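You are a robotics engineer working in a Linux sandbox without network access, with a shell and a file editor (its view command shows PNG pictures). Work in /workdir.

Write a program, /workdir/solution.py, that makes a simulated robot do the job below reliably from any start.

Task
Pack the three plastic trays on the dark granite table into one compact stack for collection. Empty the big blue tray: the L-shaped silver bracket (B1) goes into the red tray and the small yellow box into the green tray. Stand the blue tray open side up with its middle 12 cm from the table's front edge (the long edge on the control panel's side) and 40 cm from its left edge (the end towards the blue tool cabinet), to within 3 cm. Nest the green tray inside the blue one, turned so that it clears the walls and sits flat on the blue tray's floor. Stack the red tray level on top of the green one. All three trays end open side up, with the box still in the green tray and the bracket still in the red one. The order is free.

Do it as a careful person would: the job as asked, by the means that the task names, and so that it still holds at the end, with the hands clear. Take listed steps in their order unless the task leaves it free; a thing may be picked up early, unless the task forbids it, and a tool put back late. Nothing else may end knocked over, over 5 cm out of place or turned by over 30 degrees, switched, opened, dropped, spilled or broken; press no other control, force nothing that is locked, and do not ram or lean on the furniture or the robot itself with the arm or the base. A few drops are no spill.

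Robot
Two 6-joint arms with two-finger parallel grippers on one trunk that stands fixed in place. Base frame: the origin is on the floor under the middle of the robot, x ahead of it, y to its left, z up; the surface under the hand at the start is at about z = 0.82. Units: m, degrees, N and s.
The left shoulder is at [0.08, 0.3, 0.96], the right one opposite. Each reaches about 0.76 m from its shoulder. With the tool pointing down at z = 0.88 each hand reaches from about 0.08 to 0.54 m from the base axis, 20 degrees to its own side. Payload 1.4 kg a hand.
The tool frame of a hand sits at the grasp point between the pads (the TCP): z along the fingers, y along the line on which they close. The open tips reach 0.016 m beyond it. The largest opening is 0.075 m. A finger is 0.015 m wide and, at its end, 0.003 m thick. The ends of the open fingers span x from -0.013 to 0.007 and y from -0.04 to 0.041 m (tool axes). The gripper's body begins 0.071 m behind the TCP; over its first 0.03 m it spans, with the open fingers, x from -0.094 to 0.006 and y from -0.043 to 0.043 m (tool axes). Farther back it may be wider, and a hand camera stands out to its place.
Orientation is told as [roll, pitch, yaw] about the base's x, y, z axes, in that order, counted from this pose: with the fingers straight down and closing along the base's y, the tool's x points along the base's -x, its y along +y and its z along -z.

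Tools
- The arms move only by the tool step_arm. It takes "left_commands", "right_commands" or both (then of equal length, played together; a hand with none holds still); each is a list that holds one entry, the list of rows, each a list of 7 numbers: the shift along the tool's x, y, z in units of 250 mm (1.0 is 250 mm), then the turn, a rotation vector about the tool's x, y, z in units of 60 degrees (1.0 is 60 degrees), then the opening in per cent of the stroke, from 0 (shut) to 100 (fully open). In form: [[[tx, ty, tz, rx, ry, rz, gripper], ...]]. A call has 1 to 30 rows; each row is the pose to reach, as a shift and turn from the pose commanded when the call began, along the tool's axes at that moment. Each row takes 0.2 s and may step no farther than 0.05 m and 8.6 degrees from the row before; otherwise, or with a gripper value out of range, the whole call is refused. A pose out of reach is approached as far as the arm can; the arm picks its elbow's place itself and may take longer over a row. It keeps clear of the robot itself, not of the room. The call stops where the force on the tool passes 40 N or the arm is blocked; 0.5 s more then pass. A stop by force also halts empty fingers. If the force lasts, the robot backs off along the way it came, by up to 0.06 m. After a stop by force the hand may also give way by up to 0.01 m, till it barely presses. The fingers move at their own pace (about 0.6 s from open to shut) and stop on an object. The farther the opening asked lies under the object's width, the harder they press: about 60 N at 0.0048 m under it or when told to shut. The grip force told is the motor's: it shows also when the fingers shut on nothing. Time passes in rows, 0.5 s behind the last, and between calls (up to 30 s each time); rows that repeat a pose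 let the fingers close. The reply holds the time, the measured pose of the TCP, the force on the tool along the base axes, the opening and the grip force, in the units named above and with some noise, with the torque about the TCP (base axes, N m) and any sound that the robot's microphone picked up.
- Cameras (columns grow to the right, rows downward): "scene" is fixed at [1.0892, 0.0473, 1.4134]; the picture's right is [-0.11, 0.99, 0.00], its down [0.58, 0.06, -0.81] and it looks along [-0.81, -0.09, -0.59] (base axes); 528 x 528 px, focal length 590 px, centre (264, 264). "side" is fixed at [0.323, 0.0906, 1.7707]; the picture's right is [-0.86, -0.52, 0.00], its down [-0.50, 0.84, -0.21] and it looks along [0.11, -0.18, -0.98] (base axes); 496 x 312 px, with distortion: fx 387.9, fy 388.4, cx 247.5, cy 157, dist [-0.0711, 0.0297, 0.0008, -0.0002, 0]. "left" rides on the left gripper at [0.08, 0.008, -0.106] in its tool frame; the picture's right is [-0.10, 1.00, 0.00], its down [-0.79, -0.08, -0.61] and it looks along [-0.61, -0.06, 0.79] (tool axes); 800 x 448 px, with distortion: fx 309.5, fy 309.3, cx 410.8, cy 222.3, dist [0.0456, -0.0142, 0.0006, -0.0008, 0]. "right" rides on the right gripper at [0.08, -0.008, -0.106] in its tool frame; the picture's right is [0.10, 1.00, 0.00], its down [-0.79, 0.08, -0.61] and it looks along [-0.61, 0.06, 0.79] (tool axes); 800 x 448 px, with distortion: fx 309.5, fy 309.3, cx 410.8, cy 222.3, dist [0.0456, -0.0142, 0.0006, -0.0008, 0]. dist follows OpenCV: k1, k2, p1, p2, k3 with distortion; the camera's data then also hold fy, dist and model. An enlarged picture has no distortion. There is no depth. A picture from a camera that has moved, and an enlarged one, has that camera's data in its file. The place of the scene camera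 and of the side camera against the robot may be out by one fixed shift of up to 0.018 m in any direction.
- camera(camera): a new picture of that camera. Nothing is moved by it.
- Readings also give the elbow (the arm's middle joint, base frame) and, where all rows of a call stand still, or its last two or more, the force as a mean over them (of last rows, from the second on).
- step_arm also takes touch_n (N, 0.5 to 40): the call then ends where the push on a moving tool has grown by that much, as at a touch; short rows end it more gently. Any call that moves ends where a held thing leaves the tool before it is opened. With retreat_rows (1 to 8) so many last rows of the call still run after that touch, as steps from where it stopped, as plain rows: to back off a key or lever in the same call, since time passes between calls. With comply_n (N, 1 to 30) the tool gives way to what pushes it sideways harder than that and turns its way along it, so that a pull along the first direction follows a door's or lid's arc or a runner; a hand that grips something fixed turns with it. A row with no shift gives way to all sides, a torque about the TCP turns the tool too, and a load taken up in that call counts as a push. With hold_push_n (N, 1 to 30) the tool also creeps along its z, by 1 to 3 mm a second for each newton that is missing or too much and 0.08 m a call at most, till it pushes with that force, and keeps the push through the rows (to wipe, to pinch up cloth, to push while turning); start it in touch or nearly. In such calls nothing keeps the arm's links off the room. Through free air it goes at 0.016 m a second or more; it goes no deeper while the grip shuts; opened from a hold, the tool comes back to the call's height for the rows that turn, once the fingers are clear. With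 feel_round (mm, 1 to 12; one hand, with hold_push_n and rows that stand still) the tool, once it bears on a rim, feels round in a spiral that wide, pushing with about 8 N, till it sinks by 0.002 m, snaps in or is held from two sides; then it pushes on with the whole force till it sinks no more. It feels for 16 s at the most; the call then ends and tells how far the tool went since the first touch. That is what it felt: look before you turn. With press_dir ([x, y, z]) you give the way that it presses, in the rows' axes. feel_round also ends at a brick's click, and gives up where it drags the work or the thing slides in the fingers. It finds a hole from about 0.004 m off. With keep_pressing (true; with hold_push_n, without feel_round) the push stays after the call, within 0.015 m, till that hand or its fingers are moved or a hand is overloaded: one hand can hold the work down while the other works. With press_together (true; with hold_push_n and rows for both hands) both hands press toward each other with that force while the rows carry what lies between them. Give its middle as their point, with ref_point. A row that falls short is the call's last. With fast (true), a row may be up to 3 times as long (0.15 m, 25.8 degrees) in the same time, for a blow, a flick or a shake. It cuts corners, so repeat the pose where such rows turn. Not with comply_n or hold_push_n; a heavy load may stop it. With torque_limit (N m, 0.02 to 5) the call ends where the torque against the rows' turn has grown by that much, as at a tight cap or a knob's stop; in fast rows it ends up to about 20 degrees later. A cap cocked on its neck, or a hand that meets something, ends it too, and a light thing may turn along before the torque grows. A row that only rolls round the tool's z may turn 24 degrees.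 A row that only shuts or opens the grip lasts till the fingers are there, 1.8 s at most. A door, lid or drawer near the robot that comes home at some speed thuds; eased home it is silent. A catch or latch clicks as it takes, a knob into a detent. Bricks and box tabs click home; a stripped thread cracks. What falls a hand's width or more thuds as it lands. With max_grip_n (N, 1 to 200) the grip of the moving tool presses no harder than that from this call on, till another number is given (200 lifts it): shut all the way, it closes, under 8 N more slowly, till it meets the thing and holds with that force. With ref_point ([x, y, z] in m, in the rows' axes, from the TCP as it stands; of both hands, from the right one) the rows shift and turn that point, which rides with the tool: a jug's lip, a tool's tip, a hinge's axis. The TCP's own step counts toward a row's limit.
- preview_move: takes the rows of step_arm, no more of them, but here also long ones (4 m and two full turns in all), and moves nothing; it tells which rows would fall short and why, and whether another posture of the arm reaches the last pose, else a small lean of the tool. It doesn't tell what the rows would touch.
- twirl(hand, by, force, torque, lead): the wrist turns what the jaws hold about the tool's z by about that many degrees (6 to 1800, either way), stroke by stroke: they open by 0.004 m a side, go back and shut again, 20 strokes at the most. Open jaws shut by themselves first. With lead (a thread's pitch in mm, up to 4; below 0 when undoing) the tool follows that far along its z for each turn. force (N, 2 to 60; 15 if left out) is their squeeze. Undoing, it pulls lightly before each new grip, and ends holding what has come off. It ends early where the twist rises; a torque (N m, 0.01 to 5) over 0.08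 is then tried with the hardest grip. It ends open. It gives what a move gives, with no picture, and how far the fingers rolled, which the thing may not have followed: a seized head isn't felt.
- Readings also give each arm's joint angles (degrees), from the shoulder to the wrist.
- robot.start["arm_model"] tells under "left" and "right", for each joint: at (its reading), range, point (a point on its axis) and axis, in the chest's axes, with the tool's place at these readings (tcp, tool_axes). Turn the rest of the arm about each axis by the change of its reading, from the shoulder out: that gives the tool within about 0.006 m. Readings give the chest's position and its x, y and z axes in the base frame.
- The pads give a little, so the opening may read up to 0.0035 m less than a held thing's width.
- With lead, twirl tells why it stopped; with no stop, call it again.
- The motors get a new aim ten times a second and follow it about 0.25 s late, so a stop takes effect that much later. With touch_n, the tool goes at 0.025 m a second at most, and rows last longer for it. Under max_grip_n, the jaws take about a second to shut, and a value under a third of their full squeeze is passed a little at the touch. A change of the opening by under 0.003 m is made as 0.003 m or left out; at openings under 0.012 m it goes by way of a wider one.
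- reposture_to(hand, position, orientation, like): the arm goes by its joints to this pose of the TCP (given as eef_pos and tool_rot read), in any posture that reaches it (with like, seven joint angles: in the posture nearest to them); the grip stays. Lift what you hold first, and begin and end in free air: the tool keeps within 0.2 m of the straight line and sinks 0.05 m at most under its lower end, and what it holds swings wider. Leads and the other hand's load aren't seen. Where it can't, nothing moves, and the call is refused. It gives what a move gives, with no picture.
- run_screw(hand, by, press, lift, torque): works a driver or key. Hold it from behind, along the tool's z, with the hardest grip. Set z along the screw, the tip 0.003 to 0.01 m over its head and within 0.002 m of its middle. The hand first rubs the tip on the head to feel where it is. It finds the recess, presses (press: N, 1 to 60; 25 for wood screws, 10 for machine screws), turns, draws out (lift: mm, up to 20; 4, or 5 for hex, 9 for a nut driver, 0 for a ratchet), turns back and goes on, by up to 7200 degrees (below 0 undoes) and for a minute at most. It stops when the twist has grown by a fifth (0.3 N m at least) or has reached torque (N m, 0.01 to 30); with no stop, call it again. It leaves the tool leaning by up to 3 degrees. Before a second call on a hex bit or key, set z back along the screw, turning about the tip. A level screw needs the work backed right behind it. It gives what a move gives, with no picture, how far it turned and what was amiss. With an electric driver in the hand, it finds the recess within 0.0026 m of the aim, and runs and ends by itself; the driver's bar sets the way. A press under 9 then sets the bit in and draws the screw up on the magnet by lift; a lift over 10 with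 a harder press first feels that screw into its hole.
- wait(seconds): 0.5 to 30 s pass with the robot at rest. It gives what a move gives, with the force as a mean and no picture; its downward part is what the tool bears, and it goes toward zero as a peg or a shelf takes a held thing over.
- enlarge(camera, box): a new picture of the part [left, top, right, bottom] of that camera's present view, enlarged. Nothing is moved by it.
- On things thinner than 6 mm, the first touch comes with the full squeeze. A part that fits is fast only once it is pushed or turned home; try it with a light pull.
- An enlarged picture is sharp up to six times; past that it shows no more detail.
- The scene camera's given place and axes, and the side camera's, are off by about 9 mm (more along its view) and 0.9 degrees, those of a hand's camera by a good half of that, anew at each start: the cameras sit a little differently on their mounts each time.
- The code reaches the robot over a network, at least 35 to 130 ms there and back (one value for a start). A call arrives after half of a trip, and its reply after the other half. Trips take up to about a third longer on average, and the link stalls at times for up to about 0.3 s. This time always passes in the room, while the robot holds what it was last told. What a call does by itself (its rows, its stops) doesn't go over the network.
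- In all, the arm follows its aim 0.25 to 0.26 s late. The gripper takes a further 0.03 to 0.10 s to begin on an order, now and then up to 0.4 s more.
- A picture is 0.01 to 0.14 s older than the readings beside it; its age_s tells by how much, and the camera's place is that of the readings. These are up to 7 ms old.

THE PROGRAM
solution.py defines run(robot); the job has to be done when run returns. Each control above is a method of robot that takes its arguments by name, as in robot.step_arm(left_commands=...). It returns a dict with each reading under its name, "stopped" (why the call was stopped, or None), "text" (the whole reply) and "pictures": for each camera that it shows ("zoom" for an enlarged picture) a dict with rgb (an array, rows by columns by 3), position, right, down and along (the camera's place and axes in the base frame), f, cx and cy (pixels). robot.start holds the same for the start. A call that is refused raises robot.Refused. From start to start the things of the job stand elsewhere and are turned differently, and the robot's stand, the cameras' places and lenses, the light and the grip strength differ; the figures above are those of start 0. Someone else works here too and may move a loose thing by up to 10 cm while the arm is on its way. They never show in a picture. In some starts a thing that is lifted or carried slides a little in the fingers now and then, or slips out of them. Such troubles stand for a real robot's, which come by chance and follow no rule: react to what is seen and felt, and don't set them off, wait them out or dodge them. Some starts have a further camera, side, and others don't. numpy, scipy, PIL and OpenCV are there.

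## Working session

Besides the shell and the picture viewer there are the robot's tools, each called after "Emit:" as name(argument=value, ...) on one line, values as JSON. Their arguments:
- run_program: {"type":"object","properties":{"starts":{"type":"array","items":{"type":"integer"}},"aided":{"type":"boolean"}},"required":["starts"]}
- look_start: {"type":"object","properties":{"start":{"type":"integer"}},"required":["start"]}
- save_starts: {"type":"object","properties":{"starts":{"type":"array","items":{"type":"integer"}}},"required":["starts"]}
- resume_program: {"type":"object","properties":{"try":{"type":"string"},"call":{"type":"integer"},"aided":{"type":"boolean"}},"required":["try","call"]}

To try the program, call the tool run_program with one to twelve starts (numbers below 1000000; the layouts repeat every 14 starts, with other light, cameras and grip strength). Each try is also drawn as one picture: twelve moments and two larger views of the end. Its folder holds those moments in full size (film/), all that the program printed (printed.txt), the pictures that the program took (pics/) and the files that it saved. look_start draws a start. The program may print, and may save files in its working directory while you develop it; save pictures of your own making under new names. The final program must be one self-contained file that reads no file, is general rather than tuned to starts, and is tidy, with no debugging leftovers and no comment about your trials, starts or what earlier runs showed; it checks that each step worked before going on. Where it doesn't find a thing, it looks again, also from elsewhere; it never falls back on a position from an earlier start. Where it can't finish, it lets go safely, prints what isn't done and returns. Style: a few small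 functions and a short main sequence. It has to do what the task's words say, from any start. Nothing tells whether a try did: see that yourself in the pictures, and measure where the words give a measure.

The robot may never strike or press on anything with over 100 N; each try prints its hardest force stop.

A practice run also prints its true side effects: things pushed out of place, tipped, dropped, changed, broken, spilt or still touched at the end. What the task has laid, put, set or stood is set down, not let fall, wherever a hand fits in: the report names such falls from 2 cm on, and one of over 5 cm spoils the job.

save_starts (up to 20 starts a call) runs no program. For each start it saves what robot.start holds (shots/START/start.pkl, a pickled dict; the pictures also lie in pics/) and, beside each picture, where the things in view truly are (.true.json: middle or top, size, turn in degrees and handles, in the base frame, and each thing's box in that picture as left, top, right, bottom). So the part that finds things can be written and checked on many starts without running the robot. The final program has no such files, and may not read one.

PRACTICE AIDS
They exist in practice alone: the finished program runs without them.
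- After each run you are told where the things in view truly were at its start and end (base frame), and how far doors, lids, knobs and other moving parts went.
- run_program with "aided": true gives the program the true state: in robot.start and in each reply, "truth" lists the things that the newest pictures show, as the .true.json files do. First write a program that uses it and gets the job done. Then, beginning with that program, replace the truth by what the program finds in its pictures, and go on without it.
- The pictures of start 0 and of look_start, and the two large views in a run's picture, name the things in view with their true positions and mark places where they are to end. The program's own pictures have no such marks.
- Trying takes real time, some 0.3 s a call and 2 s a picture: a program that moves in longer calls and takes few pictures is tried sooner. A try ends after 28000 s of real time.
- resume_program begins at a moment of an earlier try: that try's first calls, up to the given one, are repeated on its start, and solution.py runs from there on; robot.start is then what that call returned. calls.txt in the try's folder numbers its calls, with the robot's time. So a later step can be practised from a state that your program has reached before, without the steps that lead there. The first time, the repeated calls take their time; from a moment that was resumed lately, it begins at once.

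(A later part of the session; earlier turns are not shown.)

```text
truly, at the start (base frame, m): angle bracket middle [0.619, 0.044, 0.831], turned -90.0 degrees; reject tray middle [0.528, 0.302, 0.837], turned -29.0 degrees; stylus box middle [0.616, -0.046, 0.832], turned 0.0 degrees; pass tray middle [0.529, -0.184, 0.837], turned 87.0 degrees; incoming tray middle [0.586, 0.016, 0.834], turned -90.0 degrees; granite table middle [0.95, -0.43, 0.755], turned -90.0 degrees; program dial middle [0.64, -0.294, 0.852], turned to 0.0 degrees (shut 0.0, open 150.0); speed dial middle [0.64, -0.228, 0.852], turned to 75.0 degrees (shut 0.0, open 150.0); minus y key middle [0.646, -0.378, 0.847], slid to -0.0 (shut 0.0, open 0.003); minus x key middle [0.676, -0.348, 0.847], slid to -0.0 (shut 0.0, open 0.003); plus x key middle [0.676, -0.408, 0.847], slid to -0.0 (shut 0.0, open 0.003); down key middle [0.654, -0.454, 0.847], slid to -0.0 (shut 0.0, open 0.003); back light switch middle [0.706, -0.29, 0.846], turned to -11.0 degrees (shut -11.0, open 11.0); dome light switch middle [0.706, -0.255, 0.846], turned to -11.0 degrees (shut -11.0, open 11.0); plus y key middle [0.706, -0.378, 0.847], slid to -0.0 (shut 0.0, open 0.003); ring light switch middle [0.706, -0.22, 0.846], turned to 11.0 degrees (shut -11.0, open 11.0)
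truly, at the end (base frame, m): angle bracket middle [0.474, 0.021, 0.87], turned 44.0 degrees; reject tray middle [0.469, 0.007, 0.876], turned 0.0 degrees; stylus box middle [0.466, 0.007, 0.836], turned -1.0 degrees; pass tray middle [0.465, 0.007, 0.841], turned 90.0 degrees; incoming tray middle [0.463, 0.005, 0.834], turned -90.0 degrees; granite table middle [0.95, -0.43, 0.755], turned -90.0 degrees; program dial middle [0.64, -0.294, 0.852], turned to 0.0 degrees (shut 0.0, open 150.0); minus y key middle [0.646, -0.378, 0.847], slid to -0.0 (shut 0.0, open 0.003); down key middle [0.654, -0.454, 0.847], slid to -0.0 (shut 0.0, open 0.003); speed dial middle [0.64, -0.228, 0.852], turned to 75.0 degrees (shut 0.0, open 150.0); minus x key middle [0.676, -0.348, 0.847], slid to -0.0 (shut 0.0, open 0.003); plus x key middle [0.676, -0.408, 0.847], slid to -0.0 (shut 0.0, open 0.003); park key middle [0.654, -0.5, 0.847], slid to -0.0 (shut 0.0, open 0.003); run key middle [0.654, -0.54, 0.847], slid to -0.0 (shut 0.0, open 0.003); plus y key middle [0.706, -0.378, 0.847], slid to -0.0 (shut 0.0, open 0.003); up key middle [0.701, -0.454, 0.847], slid to -0.0 (shut 0.0, open 0.003)
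truly, parts that move: program dial turns from 0 (shut) to 150 (open) degrees: 0 at the start, 0 to 0 on the way, 0 at the end; speed dial turns from 0 (shut) to 150 (open) degrees: 75 at the start, 75 to 75 on the way, 75 at the end; minus y key slides from 0 (shut) to 3 (open) mm: -0 at the start, -0 to -0 on the way, -0 at the end; minus x key slides from 0 (shut) to 3 (open) mm: -0 at the start, -0 to -0 on the way, -0 at the end; plus x key slides from 0 (shut) to 3 (open) mm: -0 at the start, -0 to -0 on the way, -0 at the end; down key slides from 0 (shut) to 3 (open) mm: -0 at the start, -0 to -0 on the way, -0 at the end; back light switch turns from -11 (shut) to 11 (open) degrees: -11 at the start, -11 to -11 on the way, -11 at the end; dome light switch turns from -11 (shut) to 11 (open) degrees: -11 at the start, -11 to -11 on the way, -11 at the end
The trays are stacked, with the box in the green one and the bracket in the red one.

start 322: the program ran to its end; ended at 200 s after 137 calls; force stops 0; side effects: none; picture: runs/046_start322/film.png
truly, at the start (base frame, m): angle bracket middle [0.606, 0.075, 0.831], turned -90.0 degrees; reject tray middle [0.486, 0.229, 0.837], turned -9.0 degrees; stylus box middle [0.603, -0.015, 0.832], turned 0.0 degrees; pass tray middle [0.466, -0.227, 0.837], turned -148.0 degrees; incoming tray middle [0.573, 0.047, 0.834], turned -90.0 degrees; granite table middle [1.0, -0.43, 0.755], turned -90.0 degrees; program dial middle [0.69, -0.294, 0.852], turned to 0.0 degrees (shut 0.0, open 150.0); speed dial middle [0.69, -0.228, 0.852], turned to 75.0 degrees (shut 0.0, open 150.0); minus y key middle [0.696, -0.378, 0.847], slid to -0.0 (shut 0.0, open 0.003); minus x key middle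 [0.726, -0.348, 0.847], slid to -0.0 (shut 0.0, open 0.003); down key middle [0.704, -0.454, 0.847], slid to -0.0 (shut 0.0, open 0.003); plus x key middle [0.726, -0.408, 0.847], slid to -0.0 (shut 0.0, open 0.003); back light switch middle [0.756, -0.29, 0.846], turned to -11.0 degrees (shut -11.0, open 11.0); dome light switch middle [0.756, -0.255, 0.846], turned to -11.0 degrees (shut -11.0, open 11.0); park key middle [0.704, -0.5, 0.847], slid to -0.0 (shut 0.0, open 0.003); plus y key middle [0.756, -0.378, 0.847], slid to -0.0 (shut 0.0, open 0.003)
truly, at the end (base frame, m): angle bracket middle [0.529, 0.0, 0.87], turned -89.0 degrees; reject tray middle [0.517, 0.005, 0.876], turned 1.0 degrees; stylus box middle [0.519, 0.006, 0.836], turned 90.0 degrees; pass tray middle [0.516, 0.004, 0.841], turned -90.0 degrees; incoming tray middle [0.517, 0.003, 0.834], turned -90.0 degrees; granite table middle [1.0, -0.43, 0.755], turned -90.0 degrees; minus y key middle [0.696, -0.378, 0.847], slid to -0.0 (shut 0.0, open 0.003); program dial middle [0.69, -0.294, 0.852], turned to 0.0 degrees (shut 0.0, open 150.0); down key middle [0.704, -0.454, 0.847], slid to -0.0 (shut 0.0, open 0.003); speed dial middle [0.69, -0.228, 0.852], turned to 75.0 degrees (shut 0.0, open 150.0); minus x key middle [0.726, -0.348, 0.847], slid to -0.0 (shut 0.0, open 0.003); park key middle [0.704, -0.5, 0.847], slid to -0.0 (shut 0.0, open 0.003); plus x key middle [0.726, -0.408, 0.847], slid to -0.0 (shut 0.0, open 0.003); run key middle [0.704, -0.54, 0.847], slid to -0.0 (shut 0.0, open 0.003); plus y key middle [0.756, -0.378, 0.847], slid to -0.0 (shut 0.0, open 0.003); up key middle [0.751, -0.454, 0.847], slid to -0.0 (shut 0.0, open 0.003)
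truly, parts that move: program dial turns from 0 (shut) to 150 (open) degrees: 0 at the start, 0 to 0 on the way, 0 at the end; speed dial turns from 0 (shut) to 150 (open) degrees: 75 at the start, 75 to 75 on the way, 75 at the end; minus y key slides from 0 (shut) to 3 (open) mm: -0 at the start, -0 to -0 on the way, -0 at the end; minus x key slides from 0 (shut) to 3 (open) mm: -0 at the start, -0 to -0 on the way, -0 at the end; down key slides from 0 (shut) to 3 (open) mm: -0 at the start, -0 to -0 on the way, -0 at the end; plus x key slides from 0 (shut) to 3 (open) mm: -0 at the start, -0 to -0 on the way, -0 at the end; back light switch turns from -11 (shut) to 11 (open) degrees: -11 at the start, -11 to -11 on the way, -11 at the end; dome light switch turns from -11 (shut) to 11 (open) degrees: -11 at the start, -11 to -11 on the way, -11 at the end
The trays are stacked, with the box in the green one and the bracket in the red one.

start 323: the program ran to its end; ended at 211 s after 137 calls; force stops 0; side effects: none; picture: runs/046_start323/film.png
truly, at the start (base frame, m): angle bracket middle [0.579, -0.063, 0.831], turned -90.0 degrees; reject tray middle [0.52, 0.172, 0.837], turned -131.0 degrees; stylus box middle [0.576, -0.153, 0.832], turned 0.0 degrees; pass tray middle [0.449, -0.338, 0.837], turned 16.0 degrees; incoming tray middle [0.546, -0.091, 0.834], turned -90.0 degrees; granite table middle [0.95, -0.48, 0.755], turned -90.0 degrees; speed dial middle [0.64, -0.278, 0.852], turned to 75.0 degrees (shut 0.0, open 150.0); program dial middle [0.64, -0.344, 0.852], turned to 0.0 degrees (shut 0.0, open 150.0); minus y key middle [0.646, -0.428, 0.847], slid to -0.0 (shut 0.0, open 0.003); minus x key middle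 [0.676, -0.398, 0.847], slid to -0.0 (shut 0.0, open 0.003); dome light switch middle [0.706, -0.305, 0.846], turned to -11.0 degrees (shut -11.0, open 11.0); ring light switch middle [0.706, -0.27, 0.846], turned to 11.0 degrees (shut -11.0, open 11.0); back light switch middle [0.706, -0.34, 0.846], turned to -11.0 degrees (shut -11.0, open 11.0); plus x key middle [0.676, -0.458, 0.847], slid to -0.0 (shut 0.0, open 0.003); down key middle [0.654, -0.504, 0.847], slid to -0.0 (shut 0.0, open 0.003); plus y key middle [0.706, -0.428, 0.847], slid to -0.0 (shut 0.0, open 0.003)
truly, at the end (base frame, m): angle bracket middle [0.474, -0.052, 0.87], turned -47.0 degrees; reject tray middle [0.462, -0.048, 0.876], turned -179.0 degrees; stylus box middle [0.465, -0.046, 0.836], turned 90.0 degrees; pass tray middle [0.461, -0.045, 0.841], turned 90.0 degrees; incoming tray middle [0.462, -0.045, 0.834], turned -90.0 degrees; granite table middle [0.95, -0.48, 0.755], turned -90.0 degrees; program dial middle [0.64, -0.344, 0.852], turned to 0.0 degrees (shut 0.0, open 150.0); speed dial middle [0.64, -0.278, 0.852], turned to 75.0 degrees (shut 0.0, open 150.0); minus y key middle [0.646, -0.428, 0.847], slid to -0.0 (shut 0.0, open 0.003); minus x key middle [0.676, -0.398, 0.847], slid to -0.0 (shut 0.0, open 0.003); down key middle [0.654, -0.504, 0.847], slid to -0.0 (shut 0.0, open 0.003); plus x key middle [0.676, -0.458, 0.847], slid to -0.0 (shut 0.0, open 0.003); back light switch middle [0.706, -0.34, 0.846], turned to -11.0 degrees (shut -11.0, open 11.0); park key middle [0.654, -0.55, 0.847], slid to -0.0 (shut 0.0, open 0.003); dome light switch middle [0.706, -0.305, 0.846], turned to -11.0 degrees (shut -11.0, open 11.0); plus y key middle [0.706,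 -0.428, 0.847], slid to -0.0 (shut 0.0, open 0.003)
truly, parts that move: speed dial turns from 0 (shut) to 150 (open) degrees: 75 at the start, 75 to 75 on the way, 75 at the end; program dial turns from 0 (shut) to 150 (open) degrees: 0 at the start, 0 to 0 on the way, 0 at the end; minus y key slides from 0 (shut) to 3 (open) mm: -0 at the start, -0 to -0 on the way, -0 at the end; minus x key slides from 0 (shut) to 3 (open) mm: -0 at the start, -0 to -0 on the way, -0 at the end; dome light switch turns from -11 (shut) to 11 (open) degrees: -11 at the start, -11 to -11 on the way, -11 at the end; ring light switch turns from -11 (shut) to 11 (open) degrees: 11 at the start, 11 to 11 on the way, 11 at the end; back light switch turns from -11 (shut) to 11 (open) degrees: -11 at the start, -11 to -11 on the way, -11 at the end; plus x key slides from 0 (shut) to 3 (open) mm: -0 at the start, -0 to -0 on the way, -0 at the end
The trays are stacked, with the box in the green one and the bracket in the red one.
```

View /workdir/runs/046_start316/film.png

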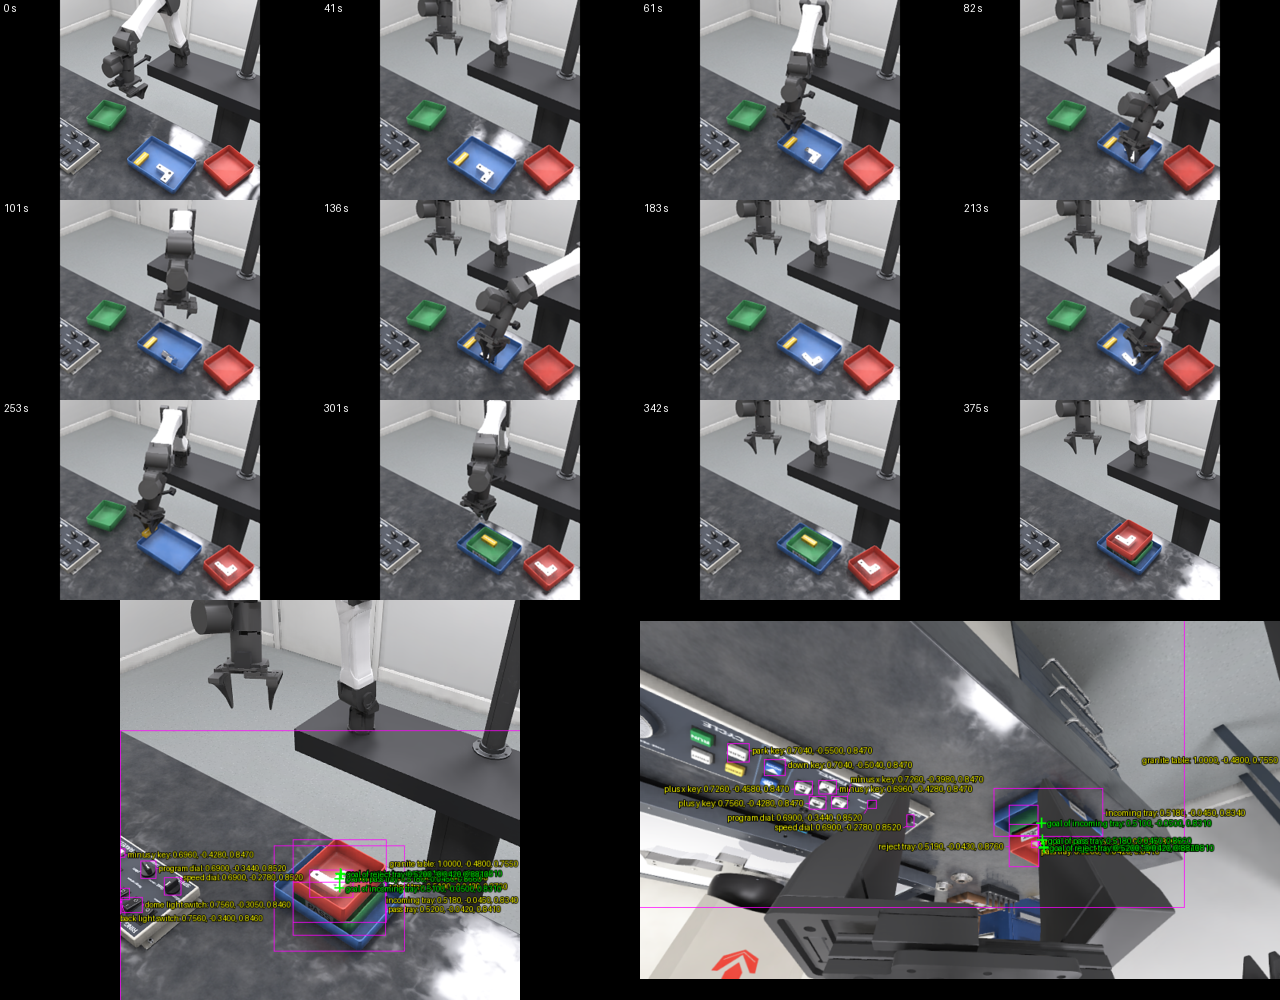

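View /workdir/runs/046_start313/film.png

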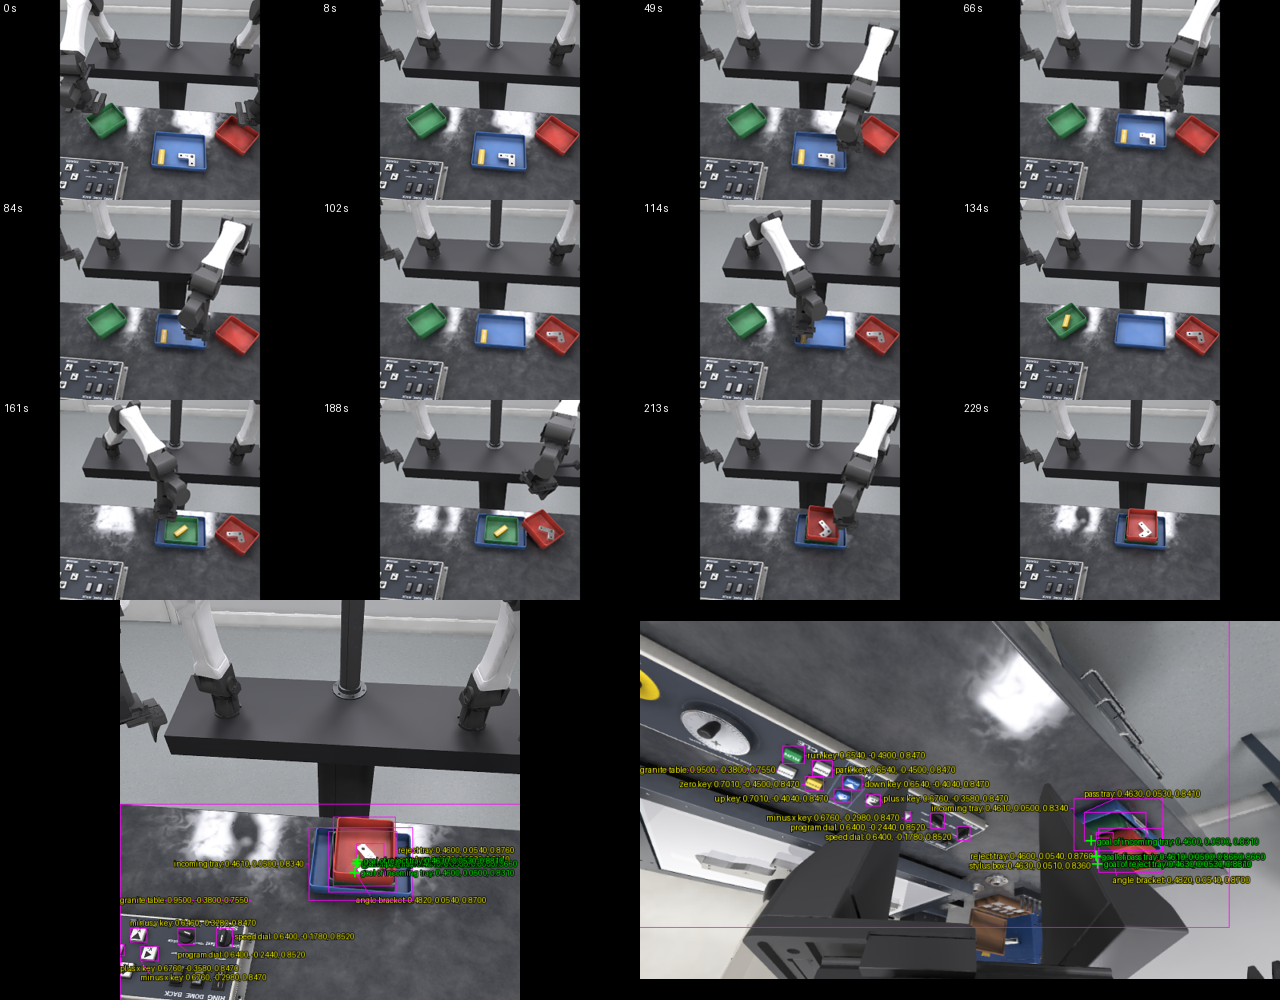

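```bash
cd /workdir && ls runs/046_start316 runs/046_start316/film && head -5 runs/046_start316/calls.txt && ls runs/046_start316/pics | grep png | tr '\n' ' ' && cat pm.py
```

```text
runs/046_start316:
calls.txt
film
film.png
pics
printed.txt
solution.py

runs/046_start316/film:
00_0s.png
01_41s.png
02_61s.png
03_82s.png
04_101s.png
05_136s.png
06_183s.png
07_213s.png
08_253s.png
09_301s.png
10_342s.png
11_375s.png
1 3.1 s step_arm
2 3.1 s camera
3 6.5 s step_arm
4 6.6 s camera
5 6.9 s camera
000_left.png 000_right.png 000_scene.png 000_side.png 002_left.png 005_right.png 006_scene.png 007_scene.png 008_zoom.png 010_left.png 013_scene.png 014_zoom.png 016_right.png 019_right.png 021_right.png 026_right.png 028_right.png 030_right.png 035_right.png 036_zoom.png 039_scene.png 040_zoom.png 043_left.png 045_left.png 047_left.png 054_left.png 055_zoom.png 058_scene.png 060_right.png 063_right.png 065_right.png 068_zoom.png 071_left.png 084_scene.png 086_right.png 089_right.png 091_right.png 094_zoom.png 096_left.png 105_scene.png 107_right.png 109_right.png 112_right.png 114_zoom.png 115_scene.png 116_zoom.png 118_left.png 120_left.png 123_left.png 127_left.png 129_left.png 131_left.png 135_left.png 140_left.png 141_zoom.png 144_scene.png 145_zoom.png 147_right.png 149_right.png 151_right.png 155_right.png 157_right.png 159_right.png 161_right.png 166_right.png 167_zoom.png 169_scene.png 170_zoom.png 172_right.png 174_right.png 176_right.png 181_right.png 183_right.png 185_right.png 186_zoom.png 188_right.png 189_zoom.png 194_right.png 195_zoom.png 197_scene.png 199_right.png 201_right.png 203_right.png 206_zoom.png 207_scene.png 208_zoom.png 210_left.png 212_left.png 214_left.png 220_left.png 221_zoom.png 224_scene.png 225_zoom.png 227_left.png 229_left.png 231_left.png 235_left.png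 237_left.png 240_left.png 241_zoom.png 243_left.png 244_zoom.png 246_left.png 247_zoom.png 251_left.png 252_zoom.png 254_scene.png 255_zoom.png import sys,cv2,glob,numpy as np,json
d=sys.argv[1]; ims=[]
for k in sys.argv[2:]:
    f=sorted(glob.glob(f'{d}/pics/{int(k):03d}_*.png'))[-1]; im=cv2.imread(f)
    s=min(533/im.shape[1],300/im.shape[0]); im=cv2.resize(im,None,fx=s,fy=s,interpolation=cv2.INTER_AREA); c=np.zeros((300,533,3),np.uint8); c[:im.shape[0],:im.shape[1]]=im[:300,:533]
    cv2.putText(c,k,(5,25),0,.8,(0,255,255),2); ims.append(c)
while len(ims)%3: ims.append(0*ims[0])
cv2.imwrite('/workdir/m.png',np.vstack([np.hstack(ims[i:i+3]) for i in range(0,len(ims),3)]))
```

```bash
cd /workdir && python3 pm.py runs/046_start316 167 176 181 183 185 188 195 199 206 && cmp solution.py runs/046_start316/solution.py && cmp solution.py cand_045.py && echo "solution.py is the tested file" && grep -n "#" solution.py | grep -v -- "# ---"
```

```text
solution.py is the tested file
17:FROM_FRONT, FROM_LEFT = 0.12, 0.40       # the blue tray's place on the table
18:TABLE_Z, BEVEL = 0.82, 0.004             # the table's top, and the width of the bevel round it
19:ATTEMPTS = 14                            # five moves if nothing goes wrong
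20:WALL, FLOOR = 0.003, 0.004               # thickness of a tray's walls and floor
21:LEAST_CONTENTS = 0.0003                  # square metres that a thing in a tray covers at the least
23:LEAST_ELBOW = 22 * DEG                   # a straighter arm cannot be steered well
24:JOINT_SLACK = np.radians([0.2, 0.65, 0.3, 0.3, 0.25, 0.35])      # how far friction holds each joint back
27:# One finger in the tool frame, with y counted outward from its pad.
35:# The bracket's top face about its centre of mass, and its holes (x, y, radius).
39:# How many pixels each round of a fit searches to either side of an outline.
138:        self.headroom = 0.018 if is_tray else 0.04       # an item may swivel in the fingers and hang down
139:        self.pose = None       # None until it is found
140:        self.base = None       # the tray that it is in or on
141:        self.flat = False      # known to rest level on its base or on the table
142:        self.lost = True       # not seen where it should be
143:        self.face = 1          # -1 while it lies upside down or on its side
144:        self.missed = []       # the ways in which it could not be taken
255:        # Each map passes 1 where a pixel has that colour.
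371:    # Blur makes all of an outline look a little wide or narrow, so what the gaps have in common counts less.
1037:# grip is the tool's pose in the thing's frame, and spot the thing's new pose in its base's frame.
```

View /workdir/m.png

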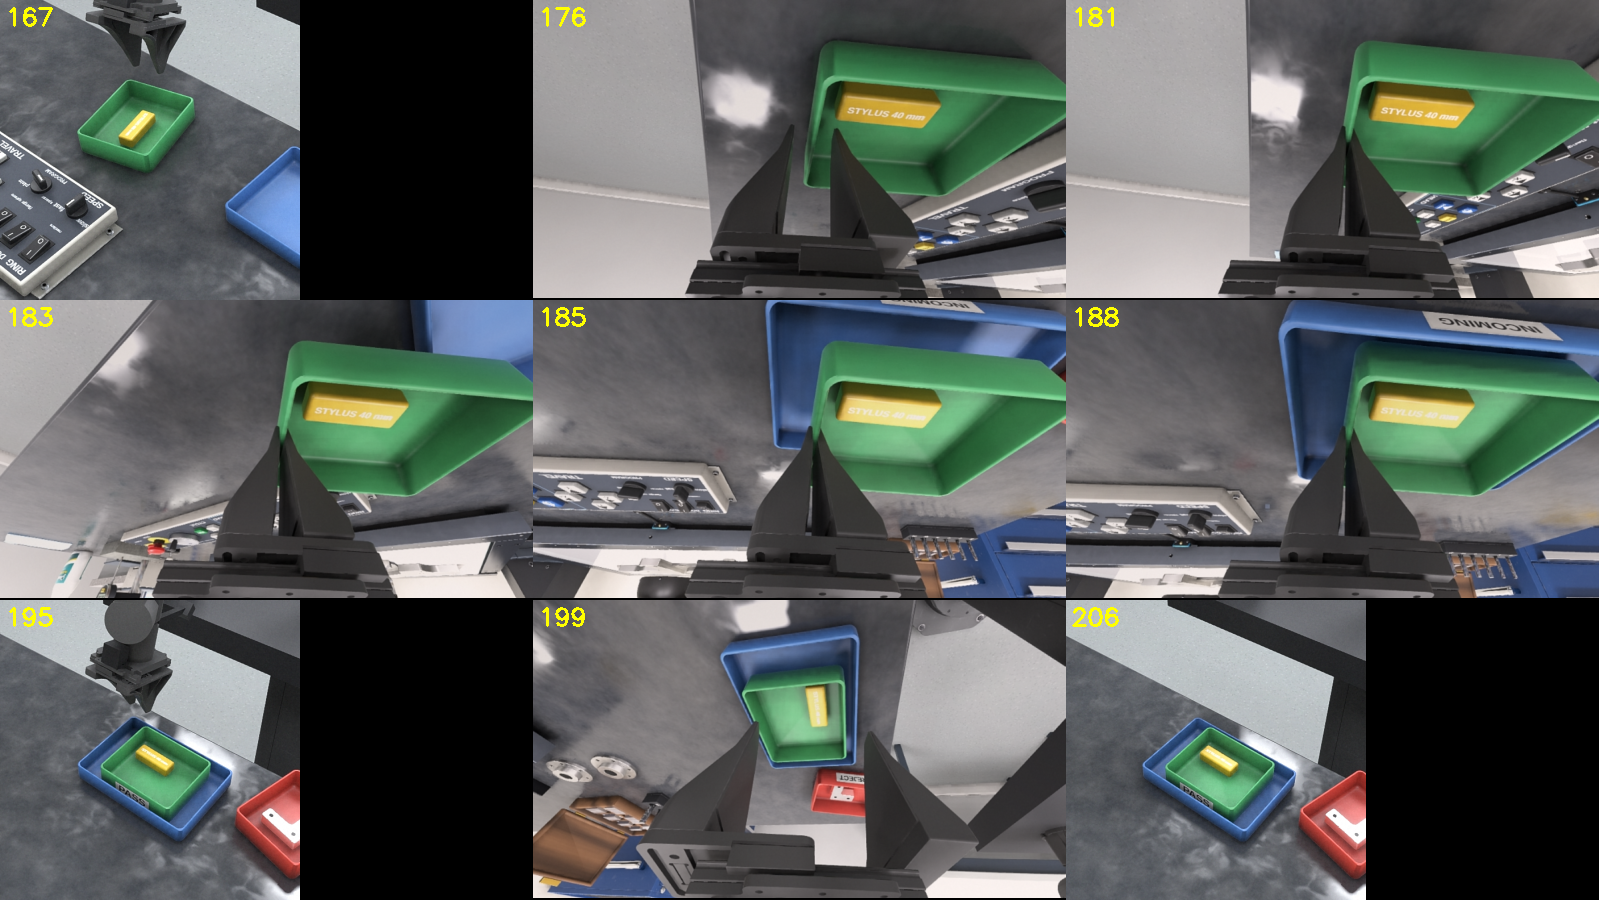

